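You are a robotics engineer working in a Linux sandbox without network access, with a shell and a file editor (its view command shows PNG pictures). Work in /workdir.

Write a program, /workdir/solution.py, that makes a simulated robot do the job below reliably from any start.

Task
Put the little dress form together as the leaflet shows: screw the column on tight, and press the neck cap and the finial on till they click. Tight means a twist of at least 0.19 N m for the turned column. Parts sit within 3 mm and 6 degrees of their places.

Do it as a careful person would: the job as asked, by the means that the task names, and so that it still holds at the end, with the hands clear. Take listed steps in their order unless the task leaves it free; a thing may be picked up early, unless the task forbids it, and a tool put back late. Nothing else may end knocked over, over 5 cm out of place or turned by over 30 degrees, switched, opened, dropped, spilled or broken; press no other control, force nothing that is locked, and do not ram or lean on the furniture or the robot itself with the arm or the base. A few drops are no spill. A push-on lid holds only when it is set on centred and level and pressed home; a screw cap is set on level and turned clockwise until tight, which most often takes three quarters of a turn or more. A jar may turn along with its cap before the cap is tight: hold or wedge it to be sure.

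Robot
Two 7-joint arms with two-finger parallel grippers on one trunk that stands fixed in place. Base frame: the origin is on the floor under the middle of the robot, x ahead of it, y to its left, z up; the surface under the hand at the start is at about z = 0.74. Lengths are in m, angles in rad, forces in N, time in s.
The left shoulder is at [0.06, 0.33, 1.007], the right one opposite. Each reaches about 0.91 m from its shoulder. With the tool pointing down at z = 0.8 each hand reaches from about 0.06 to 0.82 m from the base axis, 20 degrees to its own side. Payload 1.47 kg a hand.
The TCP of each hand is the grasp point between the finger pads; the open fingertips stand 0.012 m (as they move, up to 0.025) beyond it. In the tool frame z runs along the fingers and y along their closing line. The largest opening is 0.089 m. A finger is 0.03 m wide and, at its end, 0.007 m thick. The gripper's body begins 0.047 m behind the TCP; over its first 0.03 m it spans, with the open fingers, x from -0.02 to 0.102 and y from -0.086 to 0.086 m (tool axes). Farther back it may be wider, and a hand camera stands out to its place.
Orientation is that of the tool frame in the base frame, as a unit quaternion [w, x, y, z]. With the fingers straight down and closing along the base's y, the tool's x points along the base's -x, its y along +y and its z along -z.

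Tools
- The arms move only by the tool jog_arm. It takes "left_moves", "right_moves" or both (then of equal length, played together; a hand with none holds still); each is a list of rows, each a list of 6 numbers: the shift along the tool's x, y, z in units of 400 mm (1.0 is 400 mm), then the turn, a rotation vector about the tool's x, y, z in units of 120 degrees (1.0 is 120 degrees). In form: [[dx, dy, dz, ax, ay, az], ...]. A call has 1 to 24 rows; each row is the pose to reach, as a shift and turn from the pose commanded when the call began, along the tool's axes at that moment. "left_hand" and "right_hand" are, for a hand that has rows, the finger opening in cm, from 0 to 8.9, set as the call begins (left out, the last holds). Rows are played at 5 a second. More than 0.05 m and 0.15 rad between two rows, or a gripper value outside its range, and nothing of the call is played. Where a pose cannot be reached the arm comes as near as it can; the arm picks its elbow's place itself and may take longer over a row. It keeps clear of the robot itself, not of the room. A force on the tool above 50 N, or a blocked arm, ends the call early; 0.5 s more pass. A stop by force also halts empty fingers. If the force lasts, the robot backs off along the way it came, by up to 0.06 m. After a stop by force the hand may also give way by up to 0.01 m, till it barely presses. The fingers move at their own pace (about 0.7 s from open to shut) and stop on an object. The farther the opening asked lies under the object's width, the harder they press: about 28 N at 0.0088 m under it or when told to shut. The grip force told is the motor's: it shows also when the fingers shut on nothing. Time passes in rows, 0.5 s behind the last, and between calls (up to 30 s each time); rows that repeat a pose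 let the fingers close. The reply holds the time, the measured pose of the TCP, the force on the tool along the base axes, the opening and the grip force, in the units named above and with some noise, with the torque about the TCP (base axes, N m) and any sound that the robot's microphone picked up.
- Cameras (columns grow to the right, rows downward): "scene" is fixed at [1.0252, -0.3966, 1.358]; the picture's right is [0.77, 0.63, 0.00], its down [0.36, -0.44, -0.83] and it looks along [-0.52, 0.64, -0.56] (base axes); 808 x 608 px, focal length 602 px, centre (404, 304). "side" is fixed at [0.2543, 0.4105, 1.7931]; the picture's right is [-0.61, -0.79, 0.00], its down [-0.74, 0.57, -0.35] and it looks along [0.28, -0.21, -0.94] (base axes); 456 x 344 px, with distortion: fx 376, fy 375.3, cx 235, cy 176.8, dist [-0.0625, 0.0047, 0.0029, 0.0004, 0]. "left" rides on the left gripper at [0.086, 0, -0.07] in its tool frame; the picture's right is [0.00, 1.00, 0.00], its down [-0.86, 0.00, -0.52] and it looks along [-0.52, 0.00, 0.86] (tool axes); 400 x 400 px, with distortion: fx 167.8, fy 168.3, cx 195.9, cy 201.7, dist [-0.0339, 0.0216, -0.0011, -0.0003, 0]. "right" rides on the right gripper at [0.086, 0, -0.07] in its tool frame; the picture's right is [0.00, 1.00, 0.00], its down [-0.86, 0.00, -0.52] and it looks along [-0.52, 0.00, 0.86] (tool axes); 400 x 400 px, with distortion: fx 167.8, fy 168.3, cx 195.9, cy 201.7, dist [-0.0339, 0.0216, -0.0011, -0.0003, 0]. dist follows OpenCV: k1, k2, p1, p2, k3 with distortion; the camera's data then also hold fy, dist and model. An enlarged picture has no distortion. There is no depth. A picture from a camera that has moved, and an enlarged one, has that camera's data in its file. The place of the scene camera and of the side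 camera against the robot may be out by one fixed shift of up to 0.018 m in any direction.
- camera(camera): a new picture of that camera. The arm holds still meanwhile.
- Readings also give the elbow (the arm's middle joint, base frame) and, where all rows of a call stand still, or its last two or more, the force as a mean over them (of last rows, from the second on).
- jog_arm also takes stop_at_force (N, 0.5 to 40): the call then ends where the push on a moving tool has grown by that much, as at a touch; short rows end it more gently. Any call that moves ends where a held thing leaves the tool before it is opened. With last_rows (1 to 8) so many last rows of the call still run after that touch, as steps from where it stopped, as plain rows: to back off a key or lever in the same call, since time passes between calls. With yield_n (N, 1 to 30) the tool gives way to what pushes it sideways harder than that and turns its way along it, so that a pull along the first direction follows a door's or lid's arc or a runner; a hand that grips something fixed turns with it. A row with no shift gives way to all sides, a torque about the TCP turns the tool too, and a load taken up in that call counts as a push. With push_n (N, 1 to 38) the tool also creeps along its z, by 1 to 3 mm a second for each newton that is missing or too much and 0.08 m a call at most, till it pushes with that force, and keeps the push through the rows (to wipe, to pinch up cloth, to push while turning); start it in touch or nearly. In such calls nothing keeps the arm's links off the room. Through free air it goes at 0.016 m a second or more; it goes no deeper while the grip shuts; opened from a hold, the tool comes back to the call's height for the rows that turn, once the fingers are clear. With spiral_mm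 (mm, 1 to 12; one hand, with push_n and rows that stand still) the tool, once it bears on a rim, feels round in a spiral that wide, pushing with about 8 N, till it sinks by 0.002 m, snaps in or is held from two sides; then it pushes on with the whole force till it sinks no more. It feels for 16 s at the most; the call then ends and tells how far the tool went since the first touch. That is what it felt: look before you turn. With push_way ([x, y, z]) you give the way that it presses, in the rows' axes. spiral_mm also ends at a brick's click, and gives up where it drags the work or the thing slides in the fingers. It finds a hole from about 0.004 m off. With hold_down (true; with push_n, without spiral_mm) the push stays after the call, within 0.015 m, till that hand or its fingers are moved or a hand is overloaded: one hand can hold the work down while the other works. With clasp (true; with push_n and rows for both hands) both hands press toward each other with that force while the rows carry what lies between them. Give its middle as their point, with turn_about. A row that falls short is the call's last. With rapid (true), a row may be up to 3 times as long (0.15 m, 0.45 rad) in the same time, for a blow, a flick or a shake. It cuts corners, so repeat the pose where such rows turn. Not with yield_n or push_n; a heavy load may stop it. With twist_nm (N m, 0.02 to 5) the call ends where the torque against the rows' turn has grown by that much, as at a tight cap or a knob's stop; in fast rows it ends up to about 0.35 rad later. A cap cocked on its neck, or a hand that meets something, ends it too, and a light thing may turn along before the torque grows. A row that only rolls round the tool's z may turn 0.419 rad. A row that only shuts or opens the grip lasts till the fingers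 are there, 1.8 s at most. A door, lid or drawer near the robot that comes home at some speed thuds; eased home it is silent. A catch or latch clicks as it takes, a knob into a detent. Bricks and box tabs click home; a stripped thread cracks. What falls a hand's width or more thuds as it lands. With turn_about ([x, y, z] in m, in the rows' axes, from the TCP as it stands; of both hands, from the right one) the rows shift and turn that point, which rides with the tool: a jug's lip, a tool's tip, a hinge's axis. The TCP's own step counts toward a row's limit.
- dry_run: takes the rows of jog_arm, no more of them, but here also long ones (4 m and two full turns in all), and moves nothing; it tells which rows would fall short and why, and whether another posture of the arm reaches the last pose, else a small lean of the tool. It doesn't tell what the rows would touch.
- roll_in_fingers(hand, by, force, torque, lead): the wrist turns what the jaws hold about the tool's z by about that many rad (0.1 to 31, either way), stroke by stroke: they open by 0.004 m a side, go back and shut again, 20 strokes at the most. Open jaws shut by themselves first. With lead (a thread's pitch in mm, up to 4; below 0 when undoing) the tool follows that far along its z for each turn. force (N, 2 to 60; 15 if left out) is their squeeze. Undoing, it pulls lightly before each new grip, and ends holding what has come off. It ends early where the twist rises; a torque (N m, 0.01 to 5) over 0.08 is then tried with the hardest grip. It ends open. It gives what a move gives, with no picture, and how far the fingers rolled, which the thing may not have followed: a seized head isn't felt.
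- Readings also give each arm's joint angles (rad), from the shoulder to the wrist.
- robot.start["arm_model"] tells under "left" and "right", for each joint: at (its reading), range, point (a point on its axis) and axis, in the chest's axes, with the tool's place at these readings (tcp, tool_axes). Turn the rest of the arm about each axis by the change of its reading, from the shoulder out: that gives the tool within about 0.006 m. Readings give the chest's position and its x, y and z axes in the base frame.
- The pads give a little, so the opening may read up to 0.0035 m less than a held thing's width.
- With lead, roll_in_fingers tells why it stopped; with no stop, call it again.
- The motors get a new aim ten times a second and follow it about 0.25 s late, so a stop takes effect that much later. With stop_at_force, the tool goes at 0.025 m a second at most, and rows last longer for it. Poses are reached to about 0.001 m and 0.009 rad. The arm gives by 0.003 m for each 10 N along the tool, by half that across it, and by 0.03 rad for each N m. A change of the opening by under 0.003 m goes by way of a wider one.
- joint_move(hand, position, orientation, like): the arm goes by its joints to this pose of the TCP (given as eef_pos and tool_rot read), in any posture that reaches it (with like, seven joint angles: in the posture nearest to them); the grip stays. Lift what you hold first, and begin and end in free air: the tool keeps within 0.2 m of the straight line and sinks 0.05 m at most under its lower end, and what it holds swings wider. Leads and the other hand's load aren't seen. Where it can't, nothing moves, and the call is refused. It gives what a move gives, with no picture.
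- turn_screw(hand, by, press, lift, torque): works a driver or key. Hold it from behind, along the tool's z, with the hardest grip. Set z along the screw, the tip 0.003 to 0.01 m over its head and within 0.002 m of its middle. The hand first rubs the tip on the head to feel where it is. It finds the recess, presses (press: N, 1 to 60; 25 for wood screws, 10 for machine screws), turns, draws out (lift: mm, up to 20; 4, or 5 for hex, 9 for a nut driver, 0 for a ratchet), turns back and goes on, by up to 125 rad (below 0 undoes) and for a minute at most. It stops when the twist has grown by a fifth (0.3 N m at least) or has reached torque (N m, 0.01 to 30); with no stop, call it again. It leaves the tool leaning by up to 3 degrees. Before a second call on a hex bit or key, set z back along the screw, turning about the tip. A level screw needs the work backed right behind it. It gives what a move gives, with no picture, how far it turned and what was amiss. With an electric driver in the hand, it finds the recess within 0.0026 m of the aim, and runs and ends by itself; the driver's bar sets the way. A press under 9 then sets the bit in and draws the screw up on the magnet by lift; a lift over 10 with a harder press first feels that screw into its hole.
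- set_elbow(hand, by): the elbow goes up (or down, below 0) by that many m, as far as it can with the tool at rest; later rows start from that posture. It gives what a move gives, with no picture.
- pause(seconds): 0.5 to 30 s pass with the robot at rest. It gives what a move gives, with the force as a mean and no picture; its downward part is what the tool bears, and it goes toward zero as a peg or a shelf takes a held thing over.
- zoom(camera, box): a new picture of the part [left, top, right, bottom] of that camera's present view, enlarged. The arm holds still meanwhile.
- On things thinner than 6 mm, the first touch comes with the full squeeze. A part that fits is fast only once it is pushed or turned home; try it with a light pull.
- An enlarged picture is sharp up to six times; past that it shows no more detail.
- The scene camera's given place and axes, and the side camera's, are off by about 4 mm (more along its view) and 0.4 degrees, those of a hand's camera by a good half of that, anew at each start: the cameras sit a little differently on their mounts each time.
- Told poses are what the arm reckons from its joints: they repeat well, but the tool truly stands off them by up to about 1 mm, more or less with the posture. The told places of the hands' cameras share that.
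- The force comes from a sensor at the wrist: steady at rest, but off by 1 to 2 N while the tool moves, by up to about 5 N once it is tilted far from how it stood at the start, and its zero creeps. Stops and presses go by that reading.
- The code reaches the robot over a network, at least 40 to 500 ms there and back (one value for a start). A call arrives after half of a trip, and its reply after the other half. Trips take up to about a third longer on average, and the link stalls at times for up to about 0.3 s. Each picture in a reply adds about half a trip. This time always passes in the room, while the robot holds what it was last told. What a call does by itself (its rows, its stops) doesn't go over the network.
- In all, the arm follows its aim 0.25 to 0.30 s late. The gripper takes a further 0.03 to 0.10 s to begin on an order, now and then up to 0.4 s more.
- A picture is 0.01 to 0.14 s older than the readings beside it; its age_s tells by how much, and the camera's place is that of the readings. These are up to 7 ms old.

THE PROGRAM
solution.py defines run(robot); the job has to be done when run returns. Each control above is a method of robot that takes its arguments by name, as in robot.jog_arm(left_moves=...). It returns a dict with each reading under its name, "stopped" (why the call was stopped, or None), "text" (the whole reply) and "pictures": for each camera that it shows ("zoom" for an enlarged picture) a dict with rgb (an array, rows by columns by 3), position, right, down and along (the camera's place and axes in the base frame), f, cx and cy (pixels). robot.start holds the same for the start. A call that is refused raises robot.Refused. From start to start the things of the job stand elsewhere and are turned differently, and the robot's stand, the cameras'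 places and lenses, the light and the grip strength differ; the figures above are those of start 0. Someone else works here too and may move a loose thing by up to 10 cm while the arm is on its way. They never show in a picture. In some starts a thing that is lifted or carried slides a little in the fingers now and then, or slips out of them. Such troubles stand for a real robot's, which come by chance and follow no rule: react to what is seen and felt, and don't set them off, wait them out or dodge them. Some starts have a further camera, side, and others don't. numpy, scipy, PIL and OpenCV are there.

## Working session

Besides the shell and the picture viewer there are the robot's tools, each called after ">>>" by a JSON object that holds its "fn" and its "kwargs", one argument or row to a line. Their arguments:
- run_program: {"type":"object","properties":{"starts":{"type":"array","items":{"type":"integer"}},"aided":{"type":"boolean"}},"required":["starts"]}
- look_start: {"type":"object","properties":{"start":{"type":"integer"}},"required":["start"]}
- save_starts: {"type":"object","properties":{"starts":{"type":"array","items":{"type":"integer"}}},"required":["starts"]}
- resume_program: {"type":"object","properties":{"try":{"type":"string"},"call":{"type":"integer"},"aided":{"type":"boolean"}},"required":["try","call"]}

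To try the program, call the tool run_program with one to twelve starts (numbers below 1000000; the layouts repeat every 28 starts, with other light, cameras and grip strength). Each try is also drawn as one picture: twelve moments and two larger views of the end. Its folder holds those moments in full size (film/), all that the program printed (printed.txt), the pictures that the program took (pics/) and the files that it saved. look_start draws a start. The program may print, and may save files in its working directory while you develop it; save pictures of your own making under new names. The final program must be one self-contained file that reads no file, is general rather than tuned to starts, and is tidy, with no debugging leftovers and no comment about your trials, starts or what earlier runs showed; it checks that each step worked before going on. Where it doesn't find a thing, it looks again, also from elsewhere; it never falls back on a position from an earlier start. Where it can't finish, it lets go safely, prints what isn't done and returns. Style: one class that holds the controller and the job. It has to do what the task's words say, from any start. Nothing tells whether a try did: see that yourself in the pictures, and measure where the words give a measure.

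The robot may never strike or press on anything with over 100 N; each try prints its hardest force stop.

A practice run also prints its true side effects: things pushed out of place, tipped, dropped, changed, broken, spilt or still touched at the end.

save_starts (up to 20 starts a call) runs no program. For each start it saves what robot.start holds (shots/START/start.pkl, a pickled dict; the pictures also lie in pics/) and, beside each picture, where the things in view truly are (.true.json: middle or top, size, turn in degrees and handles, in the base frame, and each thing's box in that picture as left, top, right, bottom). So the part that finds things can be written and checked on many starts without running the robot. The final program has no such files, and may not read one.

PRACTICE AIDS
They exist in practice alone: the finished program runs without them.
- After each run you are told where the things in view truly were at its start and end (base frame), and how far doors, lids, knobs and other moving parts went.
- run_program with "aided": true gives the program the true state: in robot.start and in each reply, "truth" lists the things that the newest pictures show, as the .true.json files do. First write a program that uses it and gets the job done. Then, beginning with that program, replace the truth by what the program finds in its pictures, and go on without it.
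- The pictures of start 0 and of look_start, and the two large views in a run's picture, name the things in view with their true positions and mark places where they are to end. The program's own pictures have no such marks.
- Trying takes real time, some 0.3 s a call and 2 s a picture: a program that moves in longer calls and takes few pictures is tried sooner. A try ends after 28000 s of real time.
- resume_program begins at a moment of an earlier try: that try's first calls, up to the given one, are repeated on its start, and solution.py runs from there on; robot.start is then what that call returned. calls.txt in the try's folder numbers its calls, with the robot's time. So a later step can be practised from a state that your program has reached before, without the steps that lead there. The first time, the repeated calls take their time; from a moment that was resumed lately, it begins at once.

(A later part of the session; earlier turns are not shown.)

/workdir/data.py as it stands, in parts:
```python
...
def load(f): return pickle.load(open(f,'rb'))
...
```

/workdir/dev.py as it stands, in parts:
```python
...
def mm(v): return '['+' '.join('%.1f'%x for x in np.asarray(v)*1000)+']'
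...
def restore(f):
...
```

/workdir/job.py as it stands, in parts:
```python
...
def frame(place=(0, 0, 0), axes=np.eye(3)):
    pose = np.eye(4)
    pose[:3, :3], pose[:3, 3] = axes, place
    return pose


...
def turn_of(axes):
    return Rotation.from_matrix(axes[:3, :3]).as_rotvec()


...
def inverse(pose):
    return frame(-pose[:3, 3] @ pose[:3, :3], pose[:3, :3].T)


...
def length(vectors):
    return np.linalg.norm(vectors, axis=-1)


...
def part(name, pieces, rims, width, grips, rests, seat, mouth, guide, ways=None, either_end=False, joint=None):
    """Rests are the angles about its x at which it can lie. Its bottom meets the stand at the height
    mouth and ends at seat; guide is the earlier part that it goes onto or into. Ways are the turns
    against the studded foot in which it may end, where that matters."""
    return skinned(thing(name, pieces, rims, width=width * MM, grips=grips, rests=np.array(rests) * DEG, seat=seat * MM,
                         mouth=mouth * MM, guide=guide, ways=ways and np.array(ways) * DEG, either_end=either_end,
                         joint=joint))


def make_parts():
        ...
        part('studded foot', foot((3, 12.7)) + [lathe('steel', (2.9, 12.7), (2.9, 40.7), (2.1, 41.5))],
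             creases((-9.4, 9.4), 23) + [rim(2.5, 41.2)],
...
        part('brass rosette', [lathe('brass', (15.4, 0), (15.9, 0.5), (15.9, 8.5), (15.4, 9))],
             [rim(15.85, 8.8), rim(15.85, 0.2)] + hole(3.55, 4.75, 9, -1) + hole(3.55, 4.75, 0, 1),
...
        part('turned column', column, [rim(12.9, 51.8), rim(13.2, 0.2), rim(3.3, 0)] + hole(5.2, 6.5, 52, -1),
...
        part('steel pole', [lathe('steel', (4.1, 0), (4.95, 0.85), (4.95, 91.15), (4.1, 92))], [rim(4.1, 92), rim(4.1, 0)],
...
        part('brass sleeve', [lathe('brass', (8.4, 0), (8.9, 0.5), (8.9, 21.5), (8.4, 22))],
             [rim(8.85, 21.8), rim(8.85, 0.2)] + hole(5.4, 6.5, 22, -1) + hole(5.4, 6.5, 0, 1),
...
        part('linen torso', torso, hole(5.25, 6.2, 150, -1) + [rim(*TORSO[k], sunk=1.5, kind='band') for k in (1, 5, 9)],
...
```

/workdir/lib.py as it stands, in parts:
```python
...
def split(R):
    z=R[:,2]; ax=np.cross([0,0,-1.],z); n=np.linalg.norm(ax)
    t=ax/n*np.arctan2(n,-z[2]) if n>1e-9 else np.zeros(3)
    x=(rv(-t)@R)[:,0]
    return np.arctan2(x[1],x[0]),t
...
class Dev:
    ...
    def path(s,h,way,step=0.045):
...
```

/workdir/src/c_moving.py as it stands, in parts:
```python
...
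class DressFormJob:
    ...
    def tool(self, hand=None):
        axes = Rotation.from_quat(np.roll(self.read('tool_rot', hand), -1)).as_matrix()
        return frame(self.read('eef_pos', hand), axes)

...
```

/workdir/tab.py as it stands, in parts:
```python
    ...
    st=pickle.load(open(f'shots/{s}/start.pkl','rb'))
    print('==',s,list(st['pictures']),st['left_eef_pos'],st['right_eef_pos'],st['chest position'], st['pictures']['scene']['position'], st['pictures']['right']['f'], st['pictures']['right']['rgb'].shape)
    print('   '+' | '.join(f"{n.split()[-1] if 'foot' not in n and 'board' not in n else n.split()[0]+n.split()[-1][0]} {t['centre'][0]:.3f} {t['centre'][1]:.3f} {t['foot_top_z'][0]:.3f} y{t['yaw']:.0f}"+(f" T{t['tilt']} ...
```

View /workdir/runs/013_start11/film.png

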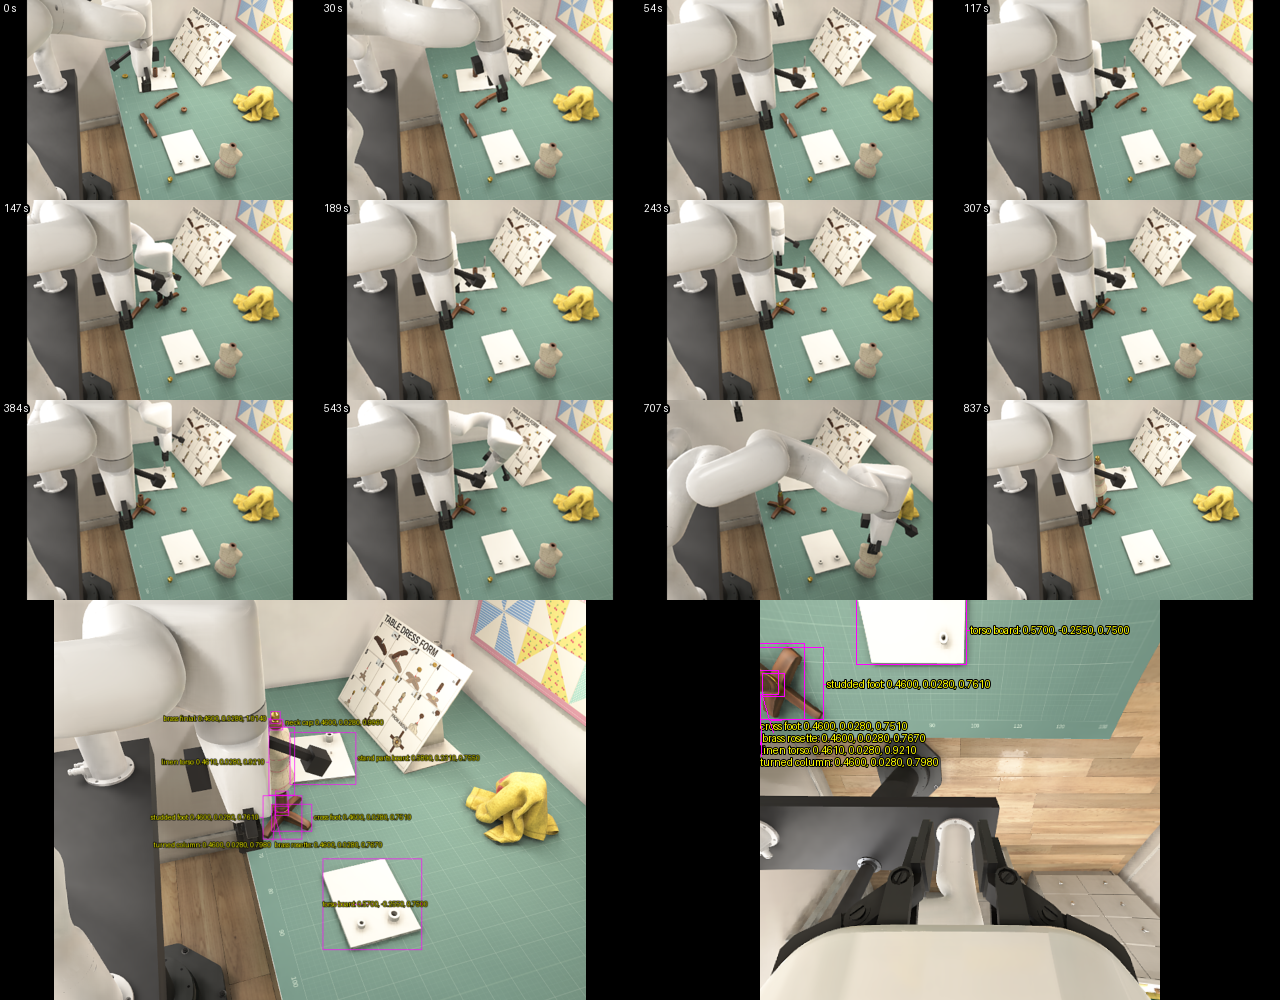

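```bash
cd /workdir && cat > solution.py <<'E'
import sys; sys.path.insert(0,'/workdir')
from job import *
def run(robot):
    def tr():
        T={t['name']:t for t in robot.camera(camera='scene')['truth']}
        T.update({t['name']:t for t in robot.camera(camera='left')['truth']}) if 'studded foot' not in T or 'turned column' not in T else 0
        return ' '.join(f"{n[:4]} y{T[n]['yaw']} t{T[n]['tilt']} {T[n]['centre']}" for n in('studded foot','turned column') if n in T)
    print(tr())
    for push,n in((10,6),(15,4),(20,4),(26,4),(32,3)):
        for k in range(n):
            r=robot.jog_arm(left_moves=[[0,0,0,0,0,a/2.094] for a in(0.04,0.08,0.08,0.08)],push_n=push)
            print(push,'T',r['left_wrist_torque'],'F',r['left_wrist_force'],'p',r['left_eef_pos'],'heard' in r['text'] and r['text'][r['text'].index('heard'):][:30] or '',tr() if k%2 or k==n-1 else '')
E
```

```text
(no output)
```

>>> {"fn": "resume_program", "kwargs": {
  "try": "013_start3",
  "call": 205,
  "aided": true
}}

```text
start 3: the program ran to its end; ended at 364 s after 33 calls; force stops 0; side effects: df column is still touched; picture: runs/014_start3/film.png
truly, at the start (base frame, m): studded foot middle [0.516, -0.068, 0.761], turned 25.0 degrees; cross foot middle [0.57, 0.042, 0.751], turned -164.0 degrees; brass rosette middle [0.684, 0.021, 0.744], turned -63.0 degrees; steel pole middle [0.691, 0.271, 0.794], turned -90.0 degrees; brass sleeve middle [0.729, 0.378, 0.751], turned -128.0 degrees; linen torso middle [0.595, -0.424, 0.815], turned -117.0 degrees; turned column middle [0.457, 0.112, 0.766], turned 57.0 degrees; neck cap middle [0.589, -0.15, 0.75], turned 119.0 degrees; brass finial middle [0.526, -0.332, 0.755], turned 99.0 degrees;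 torso board middle [0.62, -0.255, 0.75], turned -90.0 degrees; stand parts board middle [0.628, 0.206, 0.755], turned -90.0 degrees
truly, at the end (base frame, m): studded foot middle [0.523, -0.013, 0.761], turned 41.0 degrees; cross foot middle [0.523, -0.013, 0.751], turned 132.0 degrees; brass rosette middle [0.523, -0.012, 0.767], turned -79.0 degrees; steel pole middle [0.691, 0.271, 0.794], turned -90.0 degrees; brass sleeve middle [0.729, 0.378, 0.751], turned -128.0 degrees; linen torso middle [0.595, -0.424, 0.815], turned -117.0 degrees; turned column middle [0.523, -0.013, 0.798], turned 30.0 degrees; neck cap middle [0.589, -0.15, 0.75], turned 119.0 degrees; brass finial middle [0.526, -0.332, 0.755], turned 99.0 degrees; stand parts board middle [0.628, 0.206, 0.755], turned -90.0 degrees; torso board middle [0.62, -0.255, 0.75], turned -90.0 degrees
stud y49.0 t0 [0.513, -0.013, 0.761] turn y55.0 t0 [0.513, -0.013, 0.798]
10 T [-0.01, 0.04, 0.06] F [-3.1, 2.3, 10.5] p [0.5159, -0.0139, 0.8134]  
10 T [-0.01, 0.02, 0.09] F [-1.6, 0.8, 9.7] p [0.5163, -0.0143, 0.8129]  stud y45.0 t0 [0.515, -0.013, 0.761] turn y51.0 t0 [0.515, -0.013, 0.798]
10 T [-0.03, 0.0, 0.1] F [-1.0, 0.6, 9.4] p [0.5164, -0.0147, 0.8123]  
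10 T [-0.04, 0.0, 0.12] F [-1.5, 1.0, 9.6] p [0.5165, -0.015, 0.8121]  stud y45.0 t0 [0.515, -0.014, 0.761] turn y48.0 t0 [0.515, -0.014, 0.798]
10 T [0.01, 0.02, 0.15] F [-2.0, -0.5, 9.9] p [0.5164, -0.0151, 0.8118]  
10 T [-0.09, 0.1, 0.17] F [-1.0, 0.0, 9.4] p [0.5166, -0.0152, 0.8115]  stud y44.0 t0 [0.516, -0.013, 0.761] turn y41.0 t0 [0.516, -0.013, 0.798]
15 T [-0.02, 0.15, 0.11] F [-2.0, 0.4, 14.0] p [0.5165, -0.0153, 0.8102]  
15 T [-0.02, 0.11, 0.13] F [-2.2, 0.3, 13.6] p [0.5167, -0.0161, 0.8097]  stud y44.0 t0 [0.516, -0.013, 0.761] turn y41.0 t0 [0.516, -0.013, 0.798]
15 T [-0.07, 0.18, 0.11] F [-2.4, 0.6, 15.0] p [0.5169, -0.0168, 0.8095]  
15 T [-0.09, 0.14, 0.11] F [-1.5, -0.9, 14.5] p [0.5166, -0.0174, 0.8093]  stud y43.0 t0 [0.516, -0.013, 0.761] turn y40.0 t0 [0.516, -0.013, 0.798]
20 T [0.0, 0.34, 0.1] F [-4.1, 0.4, 20.0] p [0.5165, -0.018, 0.809]  
20 T [0.04, 0.47, 0.23] F [-4.1, -0.6, 20.4] p [0.5163, -0.0184, 0.809]  stud y43.0 t0 [0.516, -0.013, 0.761] turn y37.0 t0 [0.516, -0.013, 0.798]
20 T [0.03, 0.4, 0.25] F [-4.3, -1.1, 19.7] p [0.516, -0.0186, 0.8089]  
20 T [0.04, 0.52, 0.25] F [-4.6, -2.1, 20.0] p [0.5156, -0.0191, 0.8089]  stud y43.0 t0 [0.517, -0.013, 0.761] turn y34.0 t0 [0.517, -0.013, 0.798]
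26 T [0.18, 0.51, 0.19] F [-7.9, -0.4, 26.1] p [0.5154, -0.0201, 0.809]  
26 T [0.35, 0.46, 0.12] F [-7.5, -1.2, 26.5] p [0.5146, -0.0209, 0.8089]  stud y43.0 t0 [0.517, -0.013, 0.761] turn y33.0 t0 [0.517, -0.013, 0.798]
26 T [0.23, 0.41, 0.21] F [-8.9, -0.8, 25.6] p [0.5144, -0.0209, 0.8089]  
26 T [0.26, 0.5, 0.33] F [-9.5, -1.3, 25.8] p [0.5138, -0.0212, 0.8084]  stud y42.0 t0 [0.518, -0.013, 0.761] turn y33.0 t0 [0.518, -0.013, 0.798]
32 T [0.45, 0.42, 0.28] F [-11.1, 0.9, 31.1] p [0.5134, -0.0213, 0.8083]  
32 T [0.46, 0.41, 0.32] F [-14.0, 0.9, 32.0] p [0.5128, -0.0213, 0.8085]  stud y42.0 t0 [0.519, -0.013, 0.761] turn y31.0 t0 [0.519, -0.013, 0.798]
32 T [0.53, 0.38, 0.28] F [-9.8, 1.0, 31.9] p [0.5152, -0.021, 0.8083]  stud y41.0 t0 [0.523, -0.013, 0.761] turn y30.0 t0 [0.523, -0.013, 0.798]
```

```bash
cd /workdir && python - <<'E'
from dev import *
import glob
out=[]
for f in sorted(glob.glob('runs/013_start11/s[0-9]*.pkl'))[8:40]:
    j,v=restore(f); d=pickle.load(open(f,'rb')); p=d['pic']
    cam=frame(p['position']-j.tool()[:3,:3]@j.cameras[j.hand].error,np.c_[p['right'],p['down'],p['along']])
    m=inverse(j.tool())@cam@inverse(j.cameras[j.hand].mount)
    out.append(f"{f[-20:-4].split('/')[-1][:8]} {mm(m[:3,3])} {np.degrees(length(turn_of(m))):.2f} age{p['age_s']}")
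print(' | '.join(out)); print(d['readings']['text'][:600])
E
```

```text
s060_pic [2.7 -1.9 0.0] 0.11 age0.084 | s064_set [2.6 0.5 0.8] 0.06 age0.103 | 071_chec [2.7 1.1 0.5] 0.08 age0.104 | s075_app [3.2 0.6 -0.1] 0.05 age0.105 | s078_app [3.4 0.9 0.1] 0.06 age0.113 | s088_pic [3.6 0.8 -0.3] 0.08 age0.091 | s091_fin [3.5 -1.3 0.1] 0.17 age0.097 | s094_lin [3.2 -1.2 0.1] 0.15 age0.103 | s096_lin [3.1 -1.4 0.3] 0.04 age0.111 | 103_chec [3.5 -1.3 0.4] 0.16 age0.108 | s107_app [2.8 -0.3 0.2] 0.13 age0.095 | s109_app [3.3 -0.8 -0.0] 0.18 age0.085 | s119_pic [3.8 -0.1 0.2] 0.10 age0.107 | s122_fin [3.0 -1.7 0.0] 0.15 age0.102 | s125_lin [3.2 -1.4 -0.2] 0.15 age0.094 | 132_chec [3.3 -1.2 -0.2] 0.09 age0.107 | s135_app [3.0 0.2 -0.5] 0.15 age0.108 | s138_app [3.0 -0.2 0.7] 0.09 age0.096 | s148_pic [3.2 -0.3 0.5] 0.12 age0.106 | s151_fin [3.8 -1.0 -0.1] 0.12 age0.087 | s155_lin [2.2 -0.4 0.9] 0.14 age0.102 | 195_chec [3.1 -1.3 -0.2] 0.18 age0.104 | s198_app [3.7 -0.4 0.7] 0.17 age0.107 | s201_app [3.5 -0.2 -0.1] 0.10 age0.092 | s211_pic [3.7 0.1 0.3] 0.10 age0.09 | s214_fin [3.9 -0.7 0.1] 0.10 age0.112 | s218_lin [2.7 -0.3 0.6] 0.09 age0.097 | 230_chec [3.5 -0.5 0.0] 0.07 age0.089 | s234_app [3.2 -0.0 0.4] 0.15 age0.099 | s237_app [4.0 -0.5 -0.5] 0.05 age0.114 | s247_pic [3.6 -0.2 -0.2] 0.09 age0.095 | s255_app [4.1 -0.9 -0.6] 0.08 age0.114
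2.91 times; it has an f, cx and cy of its own
```

```bash
cd /workdir && ls && wc -l src/*.py dev.py build.py plan0.py && cat build.py && cat src/a_shapes.py
```

```text
__pycache__
build.py
col.py
data.py
dev.py
dv.py
exp1.py
job.py
lib.py
mont.py
off.py
pics
pk.py
plan0.py
rect.py
runs
shots
solution.py
src
start0
t1.py
t10.py
t11.py
t12.py
t2.py
t3.py
t4.py
t5.py
t6.py
t7.py
t8.py
t9.py
tab.py
tmp
tune.py
  294 src/a_shapes.py
  410 src/b_vision.py
  126 src/c_moving.py
  227 src/d_planning.py
  290 src/e_seeing.py
  308 src/f_job.py
   98 dev.py
    4 build.py
   41 plan0.py
 1798 total
import glob,sys
s=''.join(open(f).read() for f in sorted(glob.glob('/workdir/src/[a-z]_*.py')))
open('/workdir/job.py','w').write(s)
if 'final' in sys.argv: open('/workdir/solution.py','w').write(s)
"""Put the table dress form together as its leaflet shows.

Every thing is modelled as a union of convex pieces. The hand cameras find the
parts by fitting those models to outlines in their pictures, and the same models
keep the hands clear of what stands about. Each part is picked up, measured in
the fingers, brought over its place and lowered by feel.
"""
from functools import lru_cache
from itertools import product
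from types import SimpleNamespace as Record

import cv2
import numpy as np
from scipy.spatial import ConvexHull
from scipy.spatial.transform import Rotation

MM = 0.001
DEG = np.pi / 180
TABLE = 0.74
BOARD = 8 * MM
X, Y, Z = np.eye(3)


# ---------------------------------------------------------------- poses

def frame(place=(0, 0, 0), axes=np.eye(3)):
    pose = np.eye(4)
    pose[:3, :3], pose[:3, 3] = axes, place
    return pose


def turn(vector):
    return Rotation.from_rotvec(vector).as_matrix()


def turn_of(axes):
    return Rotation.from_matrix(axes[:3, :3]).as_rotvec()


def apply(pose, points):
    return np.asarray(points) @ pose[:3, :3].T + pose[:3, 3]


def inverse(pose):
    return frame(-pose[:3, 3] @ pose[:3, :3], pose[:3, :3].T)


def shifted(pose, by):
    return frame(by) @ pose


def turned(pose, vector, pivot):
    rotation = turn(vector)
    return frame(pivot - rotation @ pivot, rotation) @ pose


def length(vectors):
    return np.linalg.norm(vectors, axis=-1)


def unit(vectors):
    return vectors / np.maximum(length(vectors), 1e-12)[..., None]


def wrap(angle):
    return (angle + np.pi) % (2 * np.pi) - np.pi


def heading(vectors):
    return np.arctan2(vectors[..., 1], vectors[..., 0])


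def ramp(value, start, end):
    return np.clip((value - start) / (end - start), 0, 1)


def swing(start, goal):
    """The shortest rotation vector that takes one direction to another."""
    axis = np.cross(start, goal)
    return unit(axis) * np.arctan2(length(axis), start @ goal)


# ---------------------------------------------------------------- shapes (tables in mm)

def piece(stuff, points):
    points = np.reshape(points, (-1, 3)) * MM
    hull = ConvexHull(points)
    return Record(stuff=stuff, points=points[hull.vertices], planes=np.unique(hull.equations.round(7), axis=0))


def block(stuff, xs, ys, zs):
    return piece(stuff, list(product(xs, ys, zs)))


def ring(radius, z, depth=None, ahead=0, at=(0, 0)):
    """A section: a circle or, with a depth of its own, a full oval."""
    angle = np.arange(40) * np.pi / 20
    points = np.c_[np.cos(angle), np.sin(angle)]
    power = 2.4 if depth and radius > 1.2 * depth else 2
    points /= (abs(points) ** power).sum(1, keepdims=True) ** (1 / power)
    return np.c_[points * (radius, depth or radius) + at + (0, ahead), np.full(40, z)]


def lathe(stuff, *profile, at=(0, 0)):
    return piece(stuff, [ring(*section, at=at) for section in profile])


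def rim(*section, sunk=0.4, kind='rim', at=(0, 0)):
    """A line round the axis that shows in pictures; it may lie a little sunk under the surface."""
    points = ring(*section, at=at) * MM
    return Record(points=points, along=unit(np.roll(points, -1, 0) - np.roll(points, 1, 0)), sunk=sunk * MM, kind=kind)


def creases(xs, z):
    """Lines across a foot, at the edges of its notch."""
    return [Record(points=np.linspace((x, -8, z), (x, 8, z), 21) * MM, along=np.tile(Y, (21, 1)), sunk=0.5 * MM, kind='rim')
            for x in xs]


def hole(bore, mouth, face, inward):
    depth = mouth - bore
    return [rim(mouth, face), rim(bore, face + inward * depth, sunk=1.5 * depth)]


def slab(*outline):
    """A piece of a foot: its side outline, 18 mm wide, with eased edges."""
    outline = np.array(outline, float)
    eased = outline + 0.5 * np.sign(outline.mean(0) - outline) * [0, 1]
    return piece('wood', [(x, side * y, z) for points, y in ((outline, 8.5), (eased, 9))
                          for x, z in points for side in (-1, 1)])


def foot(bridge):
    arm = [(9.4, 3), (9.4, 23), (30, 23), (56, 17.7), (70, 13.3), (75, 8.3), (75, 3)]
    toe = [(55, 4), (59, 0), (75, 0), (75, 4)]
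    return [slab(*np.multiply(outline, (side, 1))) for side in (-1, 1) for outline in (arm, toe)] + \
           [slab(*product((-11, 11), bridge))]


def thing(name, pieces, rims=(), **facts):
    points = np.vstack([p.points for p in pieces])
    low, high = points.min(0), points.max(0)
    centre = (low + high) / 2
    return Record(name=name, pieces=pieces, rims=rims, points=points, low=low, high=high, centre=centre,
                  radius=length(points - centre).max(), stuff=pieces[0].stuff, pose=None,
                  planes=np.vstack([p.planes for p in pieces]),
                  firsts=np.cumsum([0] + [len(p.planes) for p in pieces[:-1]]), **facts)


def posed(item, pose):
    return Record(**{**vars(item), 'pose': pose})


def outside(item, points):
    """How far points, given in a thing's own frame, lie outside it."""
    return np.maximum.reduceat(points @ item.planes[:, :3].T + item.planes[:, 3], item.firsts, axis=1).min(1)


def skinned(item, pieces=None):
    """Give a thing a cloud of points on its surface."""
    spacing, cloud = max(3.5 * MM, item.radius / 22), []
    for solid in pieces or item.pieces:
        spans = [np.linspace(a, b, int((b - a) / spacing) + 2) for a, b in zip(solid.points.min(0), solid.points.max(0))]
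        grid = np.stack(np.meshgrid(*spans), -1).reshape(-1, 3)
        depths = grid @ solid.planes[:, :3].T + solid.planes[:, 3]
        near = abs(depths.max(1)) < 0.6 * spacing
        normals = solid.planes[depths[near].argmax(1), :3]
        points = grid[near] - normals * depths[near].max(1, keepdims=True)
        cloud.append(points[outside(item, points + normals * MM) > 0])
    cloud = np.vstack(cloud)
    item.cloud = cloud[np.unique((cloud / spacing * 1.3).round(), axis=0, return_index=True)[1]]
    return item


# Sections of the torso: half width, height, half depth, and how far each is set ahead.
TORSO = [(38.2, 0, 27, -1.3), (38.6, 14, 27.6, -1.7), (37, 22, 26.5, -1.4), (34.1, 31, 24.2, -0.8),
         (28.1, 43, 20.5, 0.4), (26.5, 53, 19.3, 0.4), (27.2, 61, 19, 0), (29.7, 71, 20.8, 0.6),
         (32.4, 81, 23.5, 1.9), (33.9, 90, 26.3, 3.7), (35.1, 99, 25.3, 1.9), (37.5, 111, 21.8, -0.3),
         (38.7, 123, 17.1, -0.8), (37.5, 126, 15.5, -0.7), (30.1, 130, 13.9, -0.9), (12.4, 137, 11.8, -0.4),
         (11.6, 141), (11.45, 149.6)]


def grip(low, high, out=0):
    """Where the pads may take a part: a line along its axis, or set out from it."""
    return np.linspace((out, 0, low), (out, 0, high), 15) * MM


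def part(name, pieces, rims, width, grips, rests, seat, mouth, guide, ways=None, either_end=False, joint=None):
    """Rests are the angles about its x at which it can lie. Its bottom meets the stand at the height
    mouth and ends at seat; guide is the earlier part that it goes onto or into. Ways are the turns
    against the studded foot in which it may end, where that matters."""
    return skinned(thing(name, pieces, rims, width=width * MM, grips=grips, rests=np.array(rests) * DEG, seat=seat * MM,
                         mouth=mouth * MM, guide=guide, ways=ways and np.array(ways) * DEG, either_end=either_end,
                         joint=joint))


def make_parts():
    """The parts in the leaflet's order, each in a frame with its origin under its axis."""
    foot_grips = [grip(6, 22, out) for out in (-30, 30)] + [grip(6, 19, out) for out in (-46, 46)]
    column = [lathe('wood', (12.9, 0), (13.5, 0.6), (13.5, 7.5), (11.5, 10)), lathe('wood', (11.5, 9.5), (11.5, 12)),
              lathe('wood', (11.5, 11.5), (13.2, 16), (13.2, 42), (11.5, 46)),
              lathe('wood', (11.5, 46), (12.95, 48), (12.95, 51.4), (12.4, 52))]
    torso = [lathe('linen', a, b) for a, b in zip(TORSO, TORSO[1:])] + [lathe('wood', (11.45, 149.6), (11.45, 150))]
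    cap = [lathe('wood', (13.3, 9.9), (13.9, 10.5), (13.9, 18.7), (11.5, 21)), lathe('wood', (4, 0), (4.9, 1), (4.9, 10.5))]
    finial = [lathe('brass', (4.9, 12), (8.7, 15.9), (8.7, 24.8), (2.9, 30.1), (1, 30.5)),
              lathe('brass', (6.9, 8), (6.9, 10), (4.8, 12.1)), lathe('brass', (2.3, 0), (2.9, 0.7), (2.9, 8.5))]
    return [
        part('studded foot', foot((3, 12.7)) + [lathe('steel', (2.9, 12.7), (2.9, 40.7), (2.1, 41.5))],
             creases((-9.4, 9.4), 23) + [rim(2.5, 41.2)],
             18, foot_grips, (0, 90), seat=0, mouth=0, guide=None, ways=(0, 180)),
        part('cross foot', foot((13, 23)), [rim(3.7, 23), rim(3.7, 13)] + creases((-9.4, 9.4), 3),
             18, foot_grips, (0, 90, 180), seat=0, mouth=28.5, guide=0, ways=(90, -90)),
        part('brass rosette', [lathe('brass', (15.4, 0), (15.9, 0.5), (15.9, 8.5), (15.4, 9))],
             [rim(15.85, 8.8), rim(15.85, 0.2)] + hole(3.55, 4.75, 9, -1) + hole(3.55, 4.75, 0, 1),
             32, [grip(0.5, 8.5)], (0, 25, 90), seat=23, mouth=41.5, guide=0, either_end=True),
        part('turned column', column, [rim(12.9, 51.8), rim(13.2, 0.2), rim(3.3, 0)] + hole(5.2, 6.5, 52, -1),
             26.5, [grip(20, 42)], (0, 90, 180), seat=32, mouth=41.5, guide=0, joint='thread'),
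        part('steel pole', [lathe('steel', (4.1, 0), (4.95, 0.85), (4.95, 91.15), (4.1, 92))], [rim(4.1, 92), rim(4.1, 0)],
             10, [grip(62, 90), grip(42, 70)], (0, 90), seat=60, mouth=84, guide=3, either_end=True),
        part('brass sleeve', [lathe('brass', (8.4, 0), (8.9, 0.5), (8.9, 21.5), (8.4, 22))],
             [rim(8.85, 21.8), rim(8.85, 0.2)] + hole(5.4, 6.5, 22, -1) + hole(5.4, 6.5, 0, 1),
             18, [grip(2, 21.5)], (0, 90), seat=84, mouth=152, guide=4, either_end=True),
        part('linen torso', torso, hole(5.25, 6.2, 150, -1) + [rim(*TORSO[k], sunk=1.5, kind='band') for k in (1, 5, 9)],
             23.2, [grip(139, 150)], (0, 89, -91), seat=106, mouth=152, guide=4, ways=(0, 180)),
        part('neck cap', cap, hole(3.2, 4.15, 21, -1),
             28, [grip(10.5, 18.7)], (0, 46, 90, 180), seat=246, mouth=256, guide=6, joint='snap'),
        part('brass finial', finial, [rim(2.9, 30.1)],
             17.8, [grip(16, 25)], (0, 90, 105), seat=259, mouth=267, guide=7, joint='snap'),
    ]


HOLDER = (-66, 62)


def make_board(name, wide, deep, tubes):
    """A board with tubes on it: place, radius, bore and height of each."""
    posts = [lathe('white', (radius, 8), (radius, top), at=at) for at, radius, _, top in tubes]
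    board = thing(name, [block('white', (-wide, wide), (-deep, deep), (0, 8))] + posts,
                  [rim(bore, top, at=at) for at, _, bore, top in tubes if bore])
    return skinned(board, posts)


def make_boards():
    return [make_board('stand parts board', 100, 100, [(HOLDER, 11, 5.5, 30), ((-4, 56), 2.5, 0, 22)]),
            make_board('torso board', 90, 70, [((52, 30), 11, 5.4, 20), ((52, -36), 8, 3.4, 20)])]


def make_leaflet():
    side = [(-96, 0), (-96, 5), (55, 265), (60, 263), (96, 0)]
    return skinned(thing('leaflet', [piece('white', [(x, y, z) for x in (-210, 210) for y, z in side])]))


# Pad, plate and rib of a finger: half width, corner radius, inner and outer face, set back from the tip.
FINGER = [(14.8, 3.1, 0, 2.2, 1.1), (16, 3.6, 2, 6.9, 0), (8.1, 8, 6.7, 13.9, 7)]


def finger_reach(width):
    """How far the fingertips stand beyond the TCP at this opening."""
    return 0.055 * np.cos(np.arcsin((width / 2 - 0.00894) / 0.055)) - 0.03004


@lru_cache(None)
def make_fingers(width):
    gap, tip = width / 2 / MM + 0.05, finger_reach(width) / MM
    angle = np.linspace(0, np.pi / 2, 5)
    pieces = []
    for side, (half, corner, inner, outer, back) in product((-1, 1), FINGER):
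        end = np.c_[half - corner + corner * np.cos(angle), tip - back - corner + corner * np.sin(angle)]
        pieces.append(piece('black', [(hand * x, side * (gap + y), z) for x, z in [*end, (half, tip - 42)]
                                      for hand in (-1, 1) for y in (inner, outer)]))
    return thing('fingers', pieces)


@lru_cache(None)
def make_hand(width):
    """The gripper with its camera and wrist, in the tool frame, drawn a little large."""
    gap, tip = width / 2 / MM, finger_reach(width) / MM
    ends = [(16, tip - 3), (13.5, tip), (16, tip - 42)]
    links = [(0, tip - 38), (17, tip - 28), (51, tip - 60), (51, tip - 80), (0, tip - 80)]
    pieces, edges = [], []
    for side in (-1, 1):
        pieces += [piece('black', [(s * x, side * (gap + y), z) for x, z in ends for s in (-1, 1) for y in (0, 7)]),
                   block('black', (-8, 8), (side * gap, side * (gap + 14)), (tip - 42, tip - 7)),
                   piece('black', [(x, side * (gap + y), z) for y, z in links for x in (-15, 15)])]
        edges += [(x, side * (gap + y), tip) for x in np.linspace(-9, 9, 5) for y in (0, 7)]
    lens = [(71, -76), (92, -63), (108, -86), (87, -100)]
    pieces += [piece('white', [*product((-22, 28), (-52, 52), [-47]), *product((-38, 38), (-52, 52), (-100, -150))]),
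               block('black', (-58, -30), (-22, 22), (-119, -78)),
               piece('black', [(x, y, z) for x, z in lens for y in (-14, 14)]),
               piece('black', [(x, y, z) for x, z in [(75, -78), (90, -98), (35, -130), (30, -105)] for y in (-14, 14)]),
               piece('white', [ring(50, z)[::5] for z in (-150, -290)])]
    hand = thing('hand', pieces)
    hand.cloud = np.vstack([hand.points, np.array(edges) * MM])
    return hand
```

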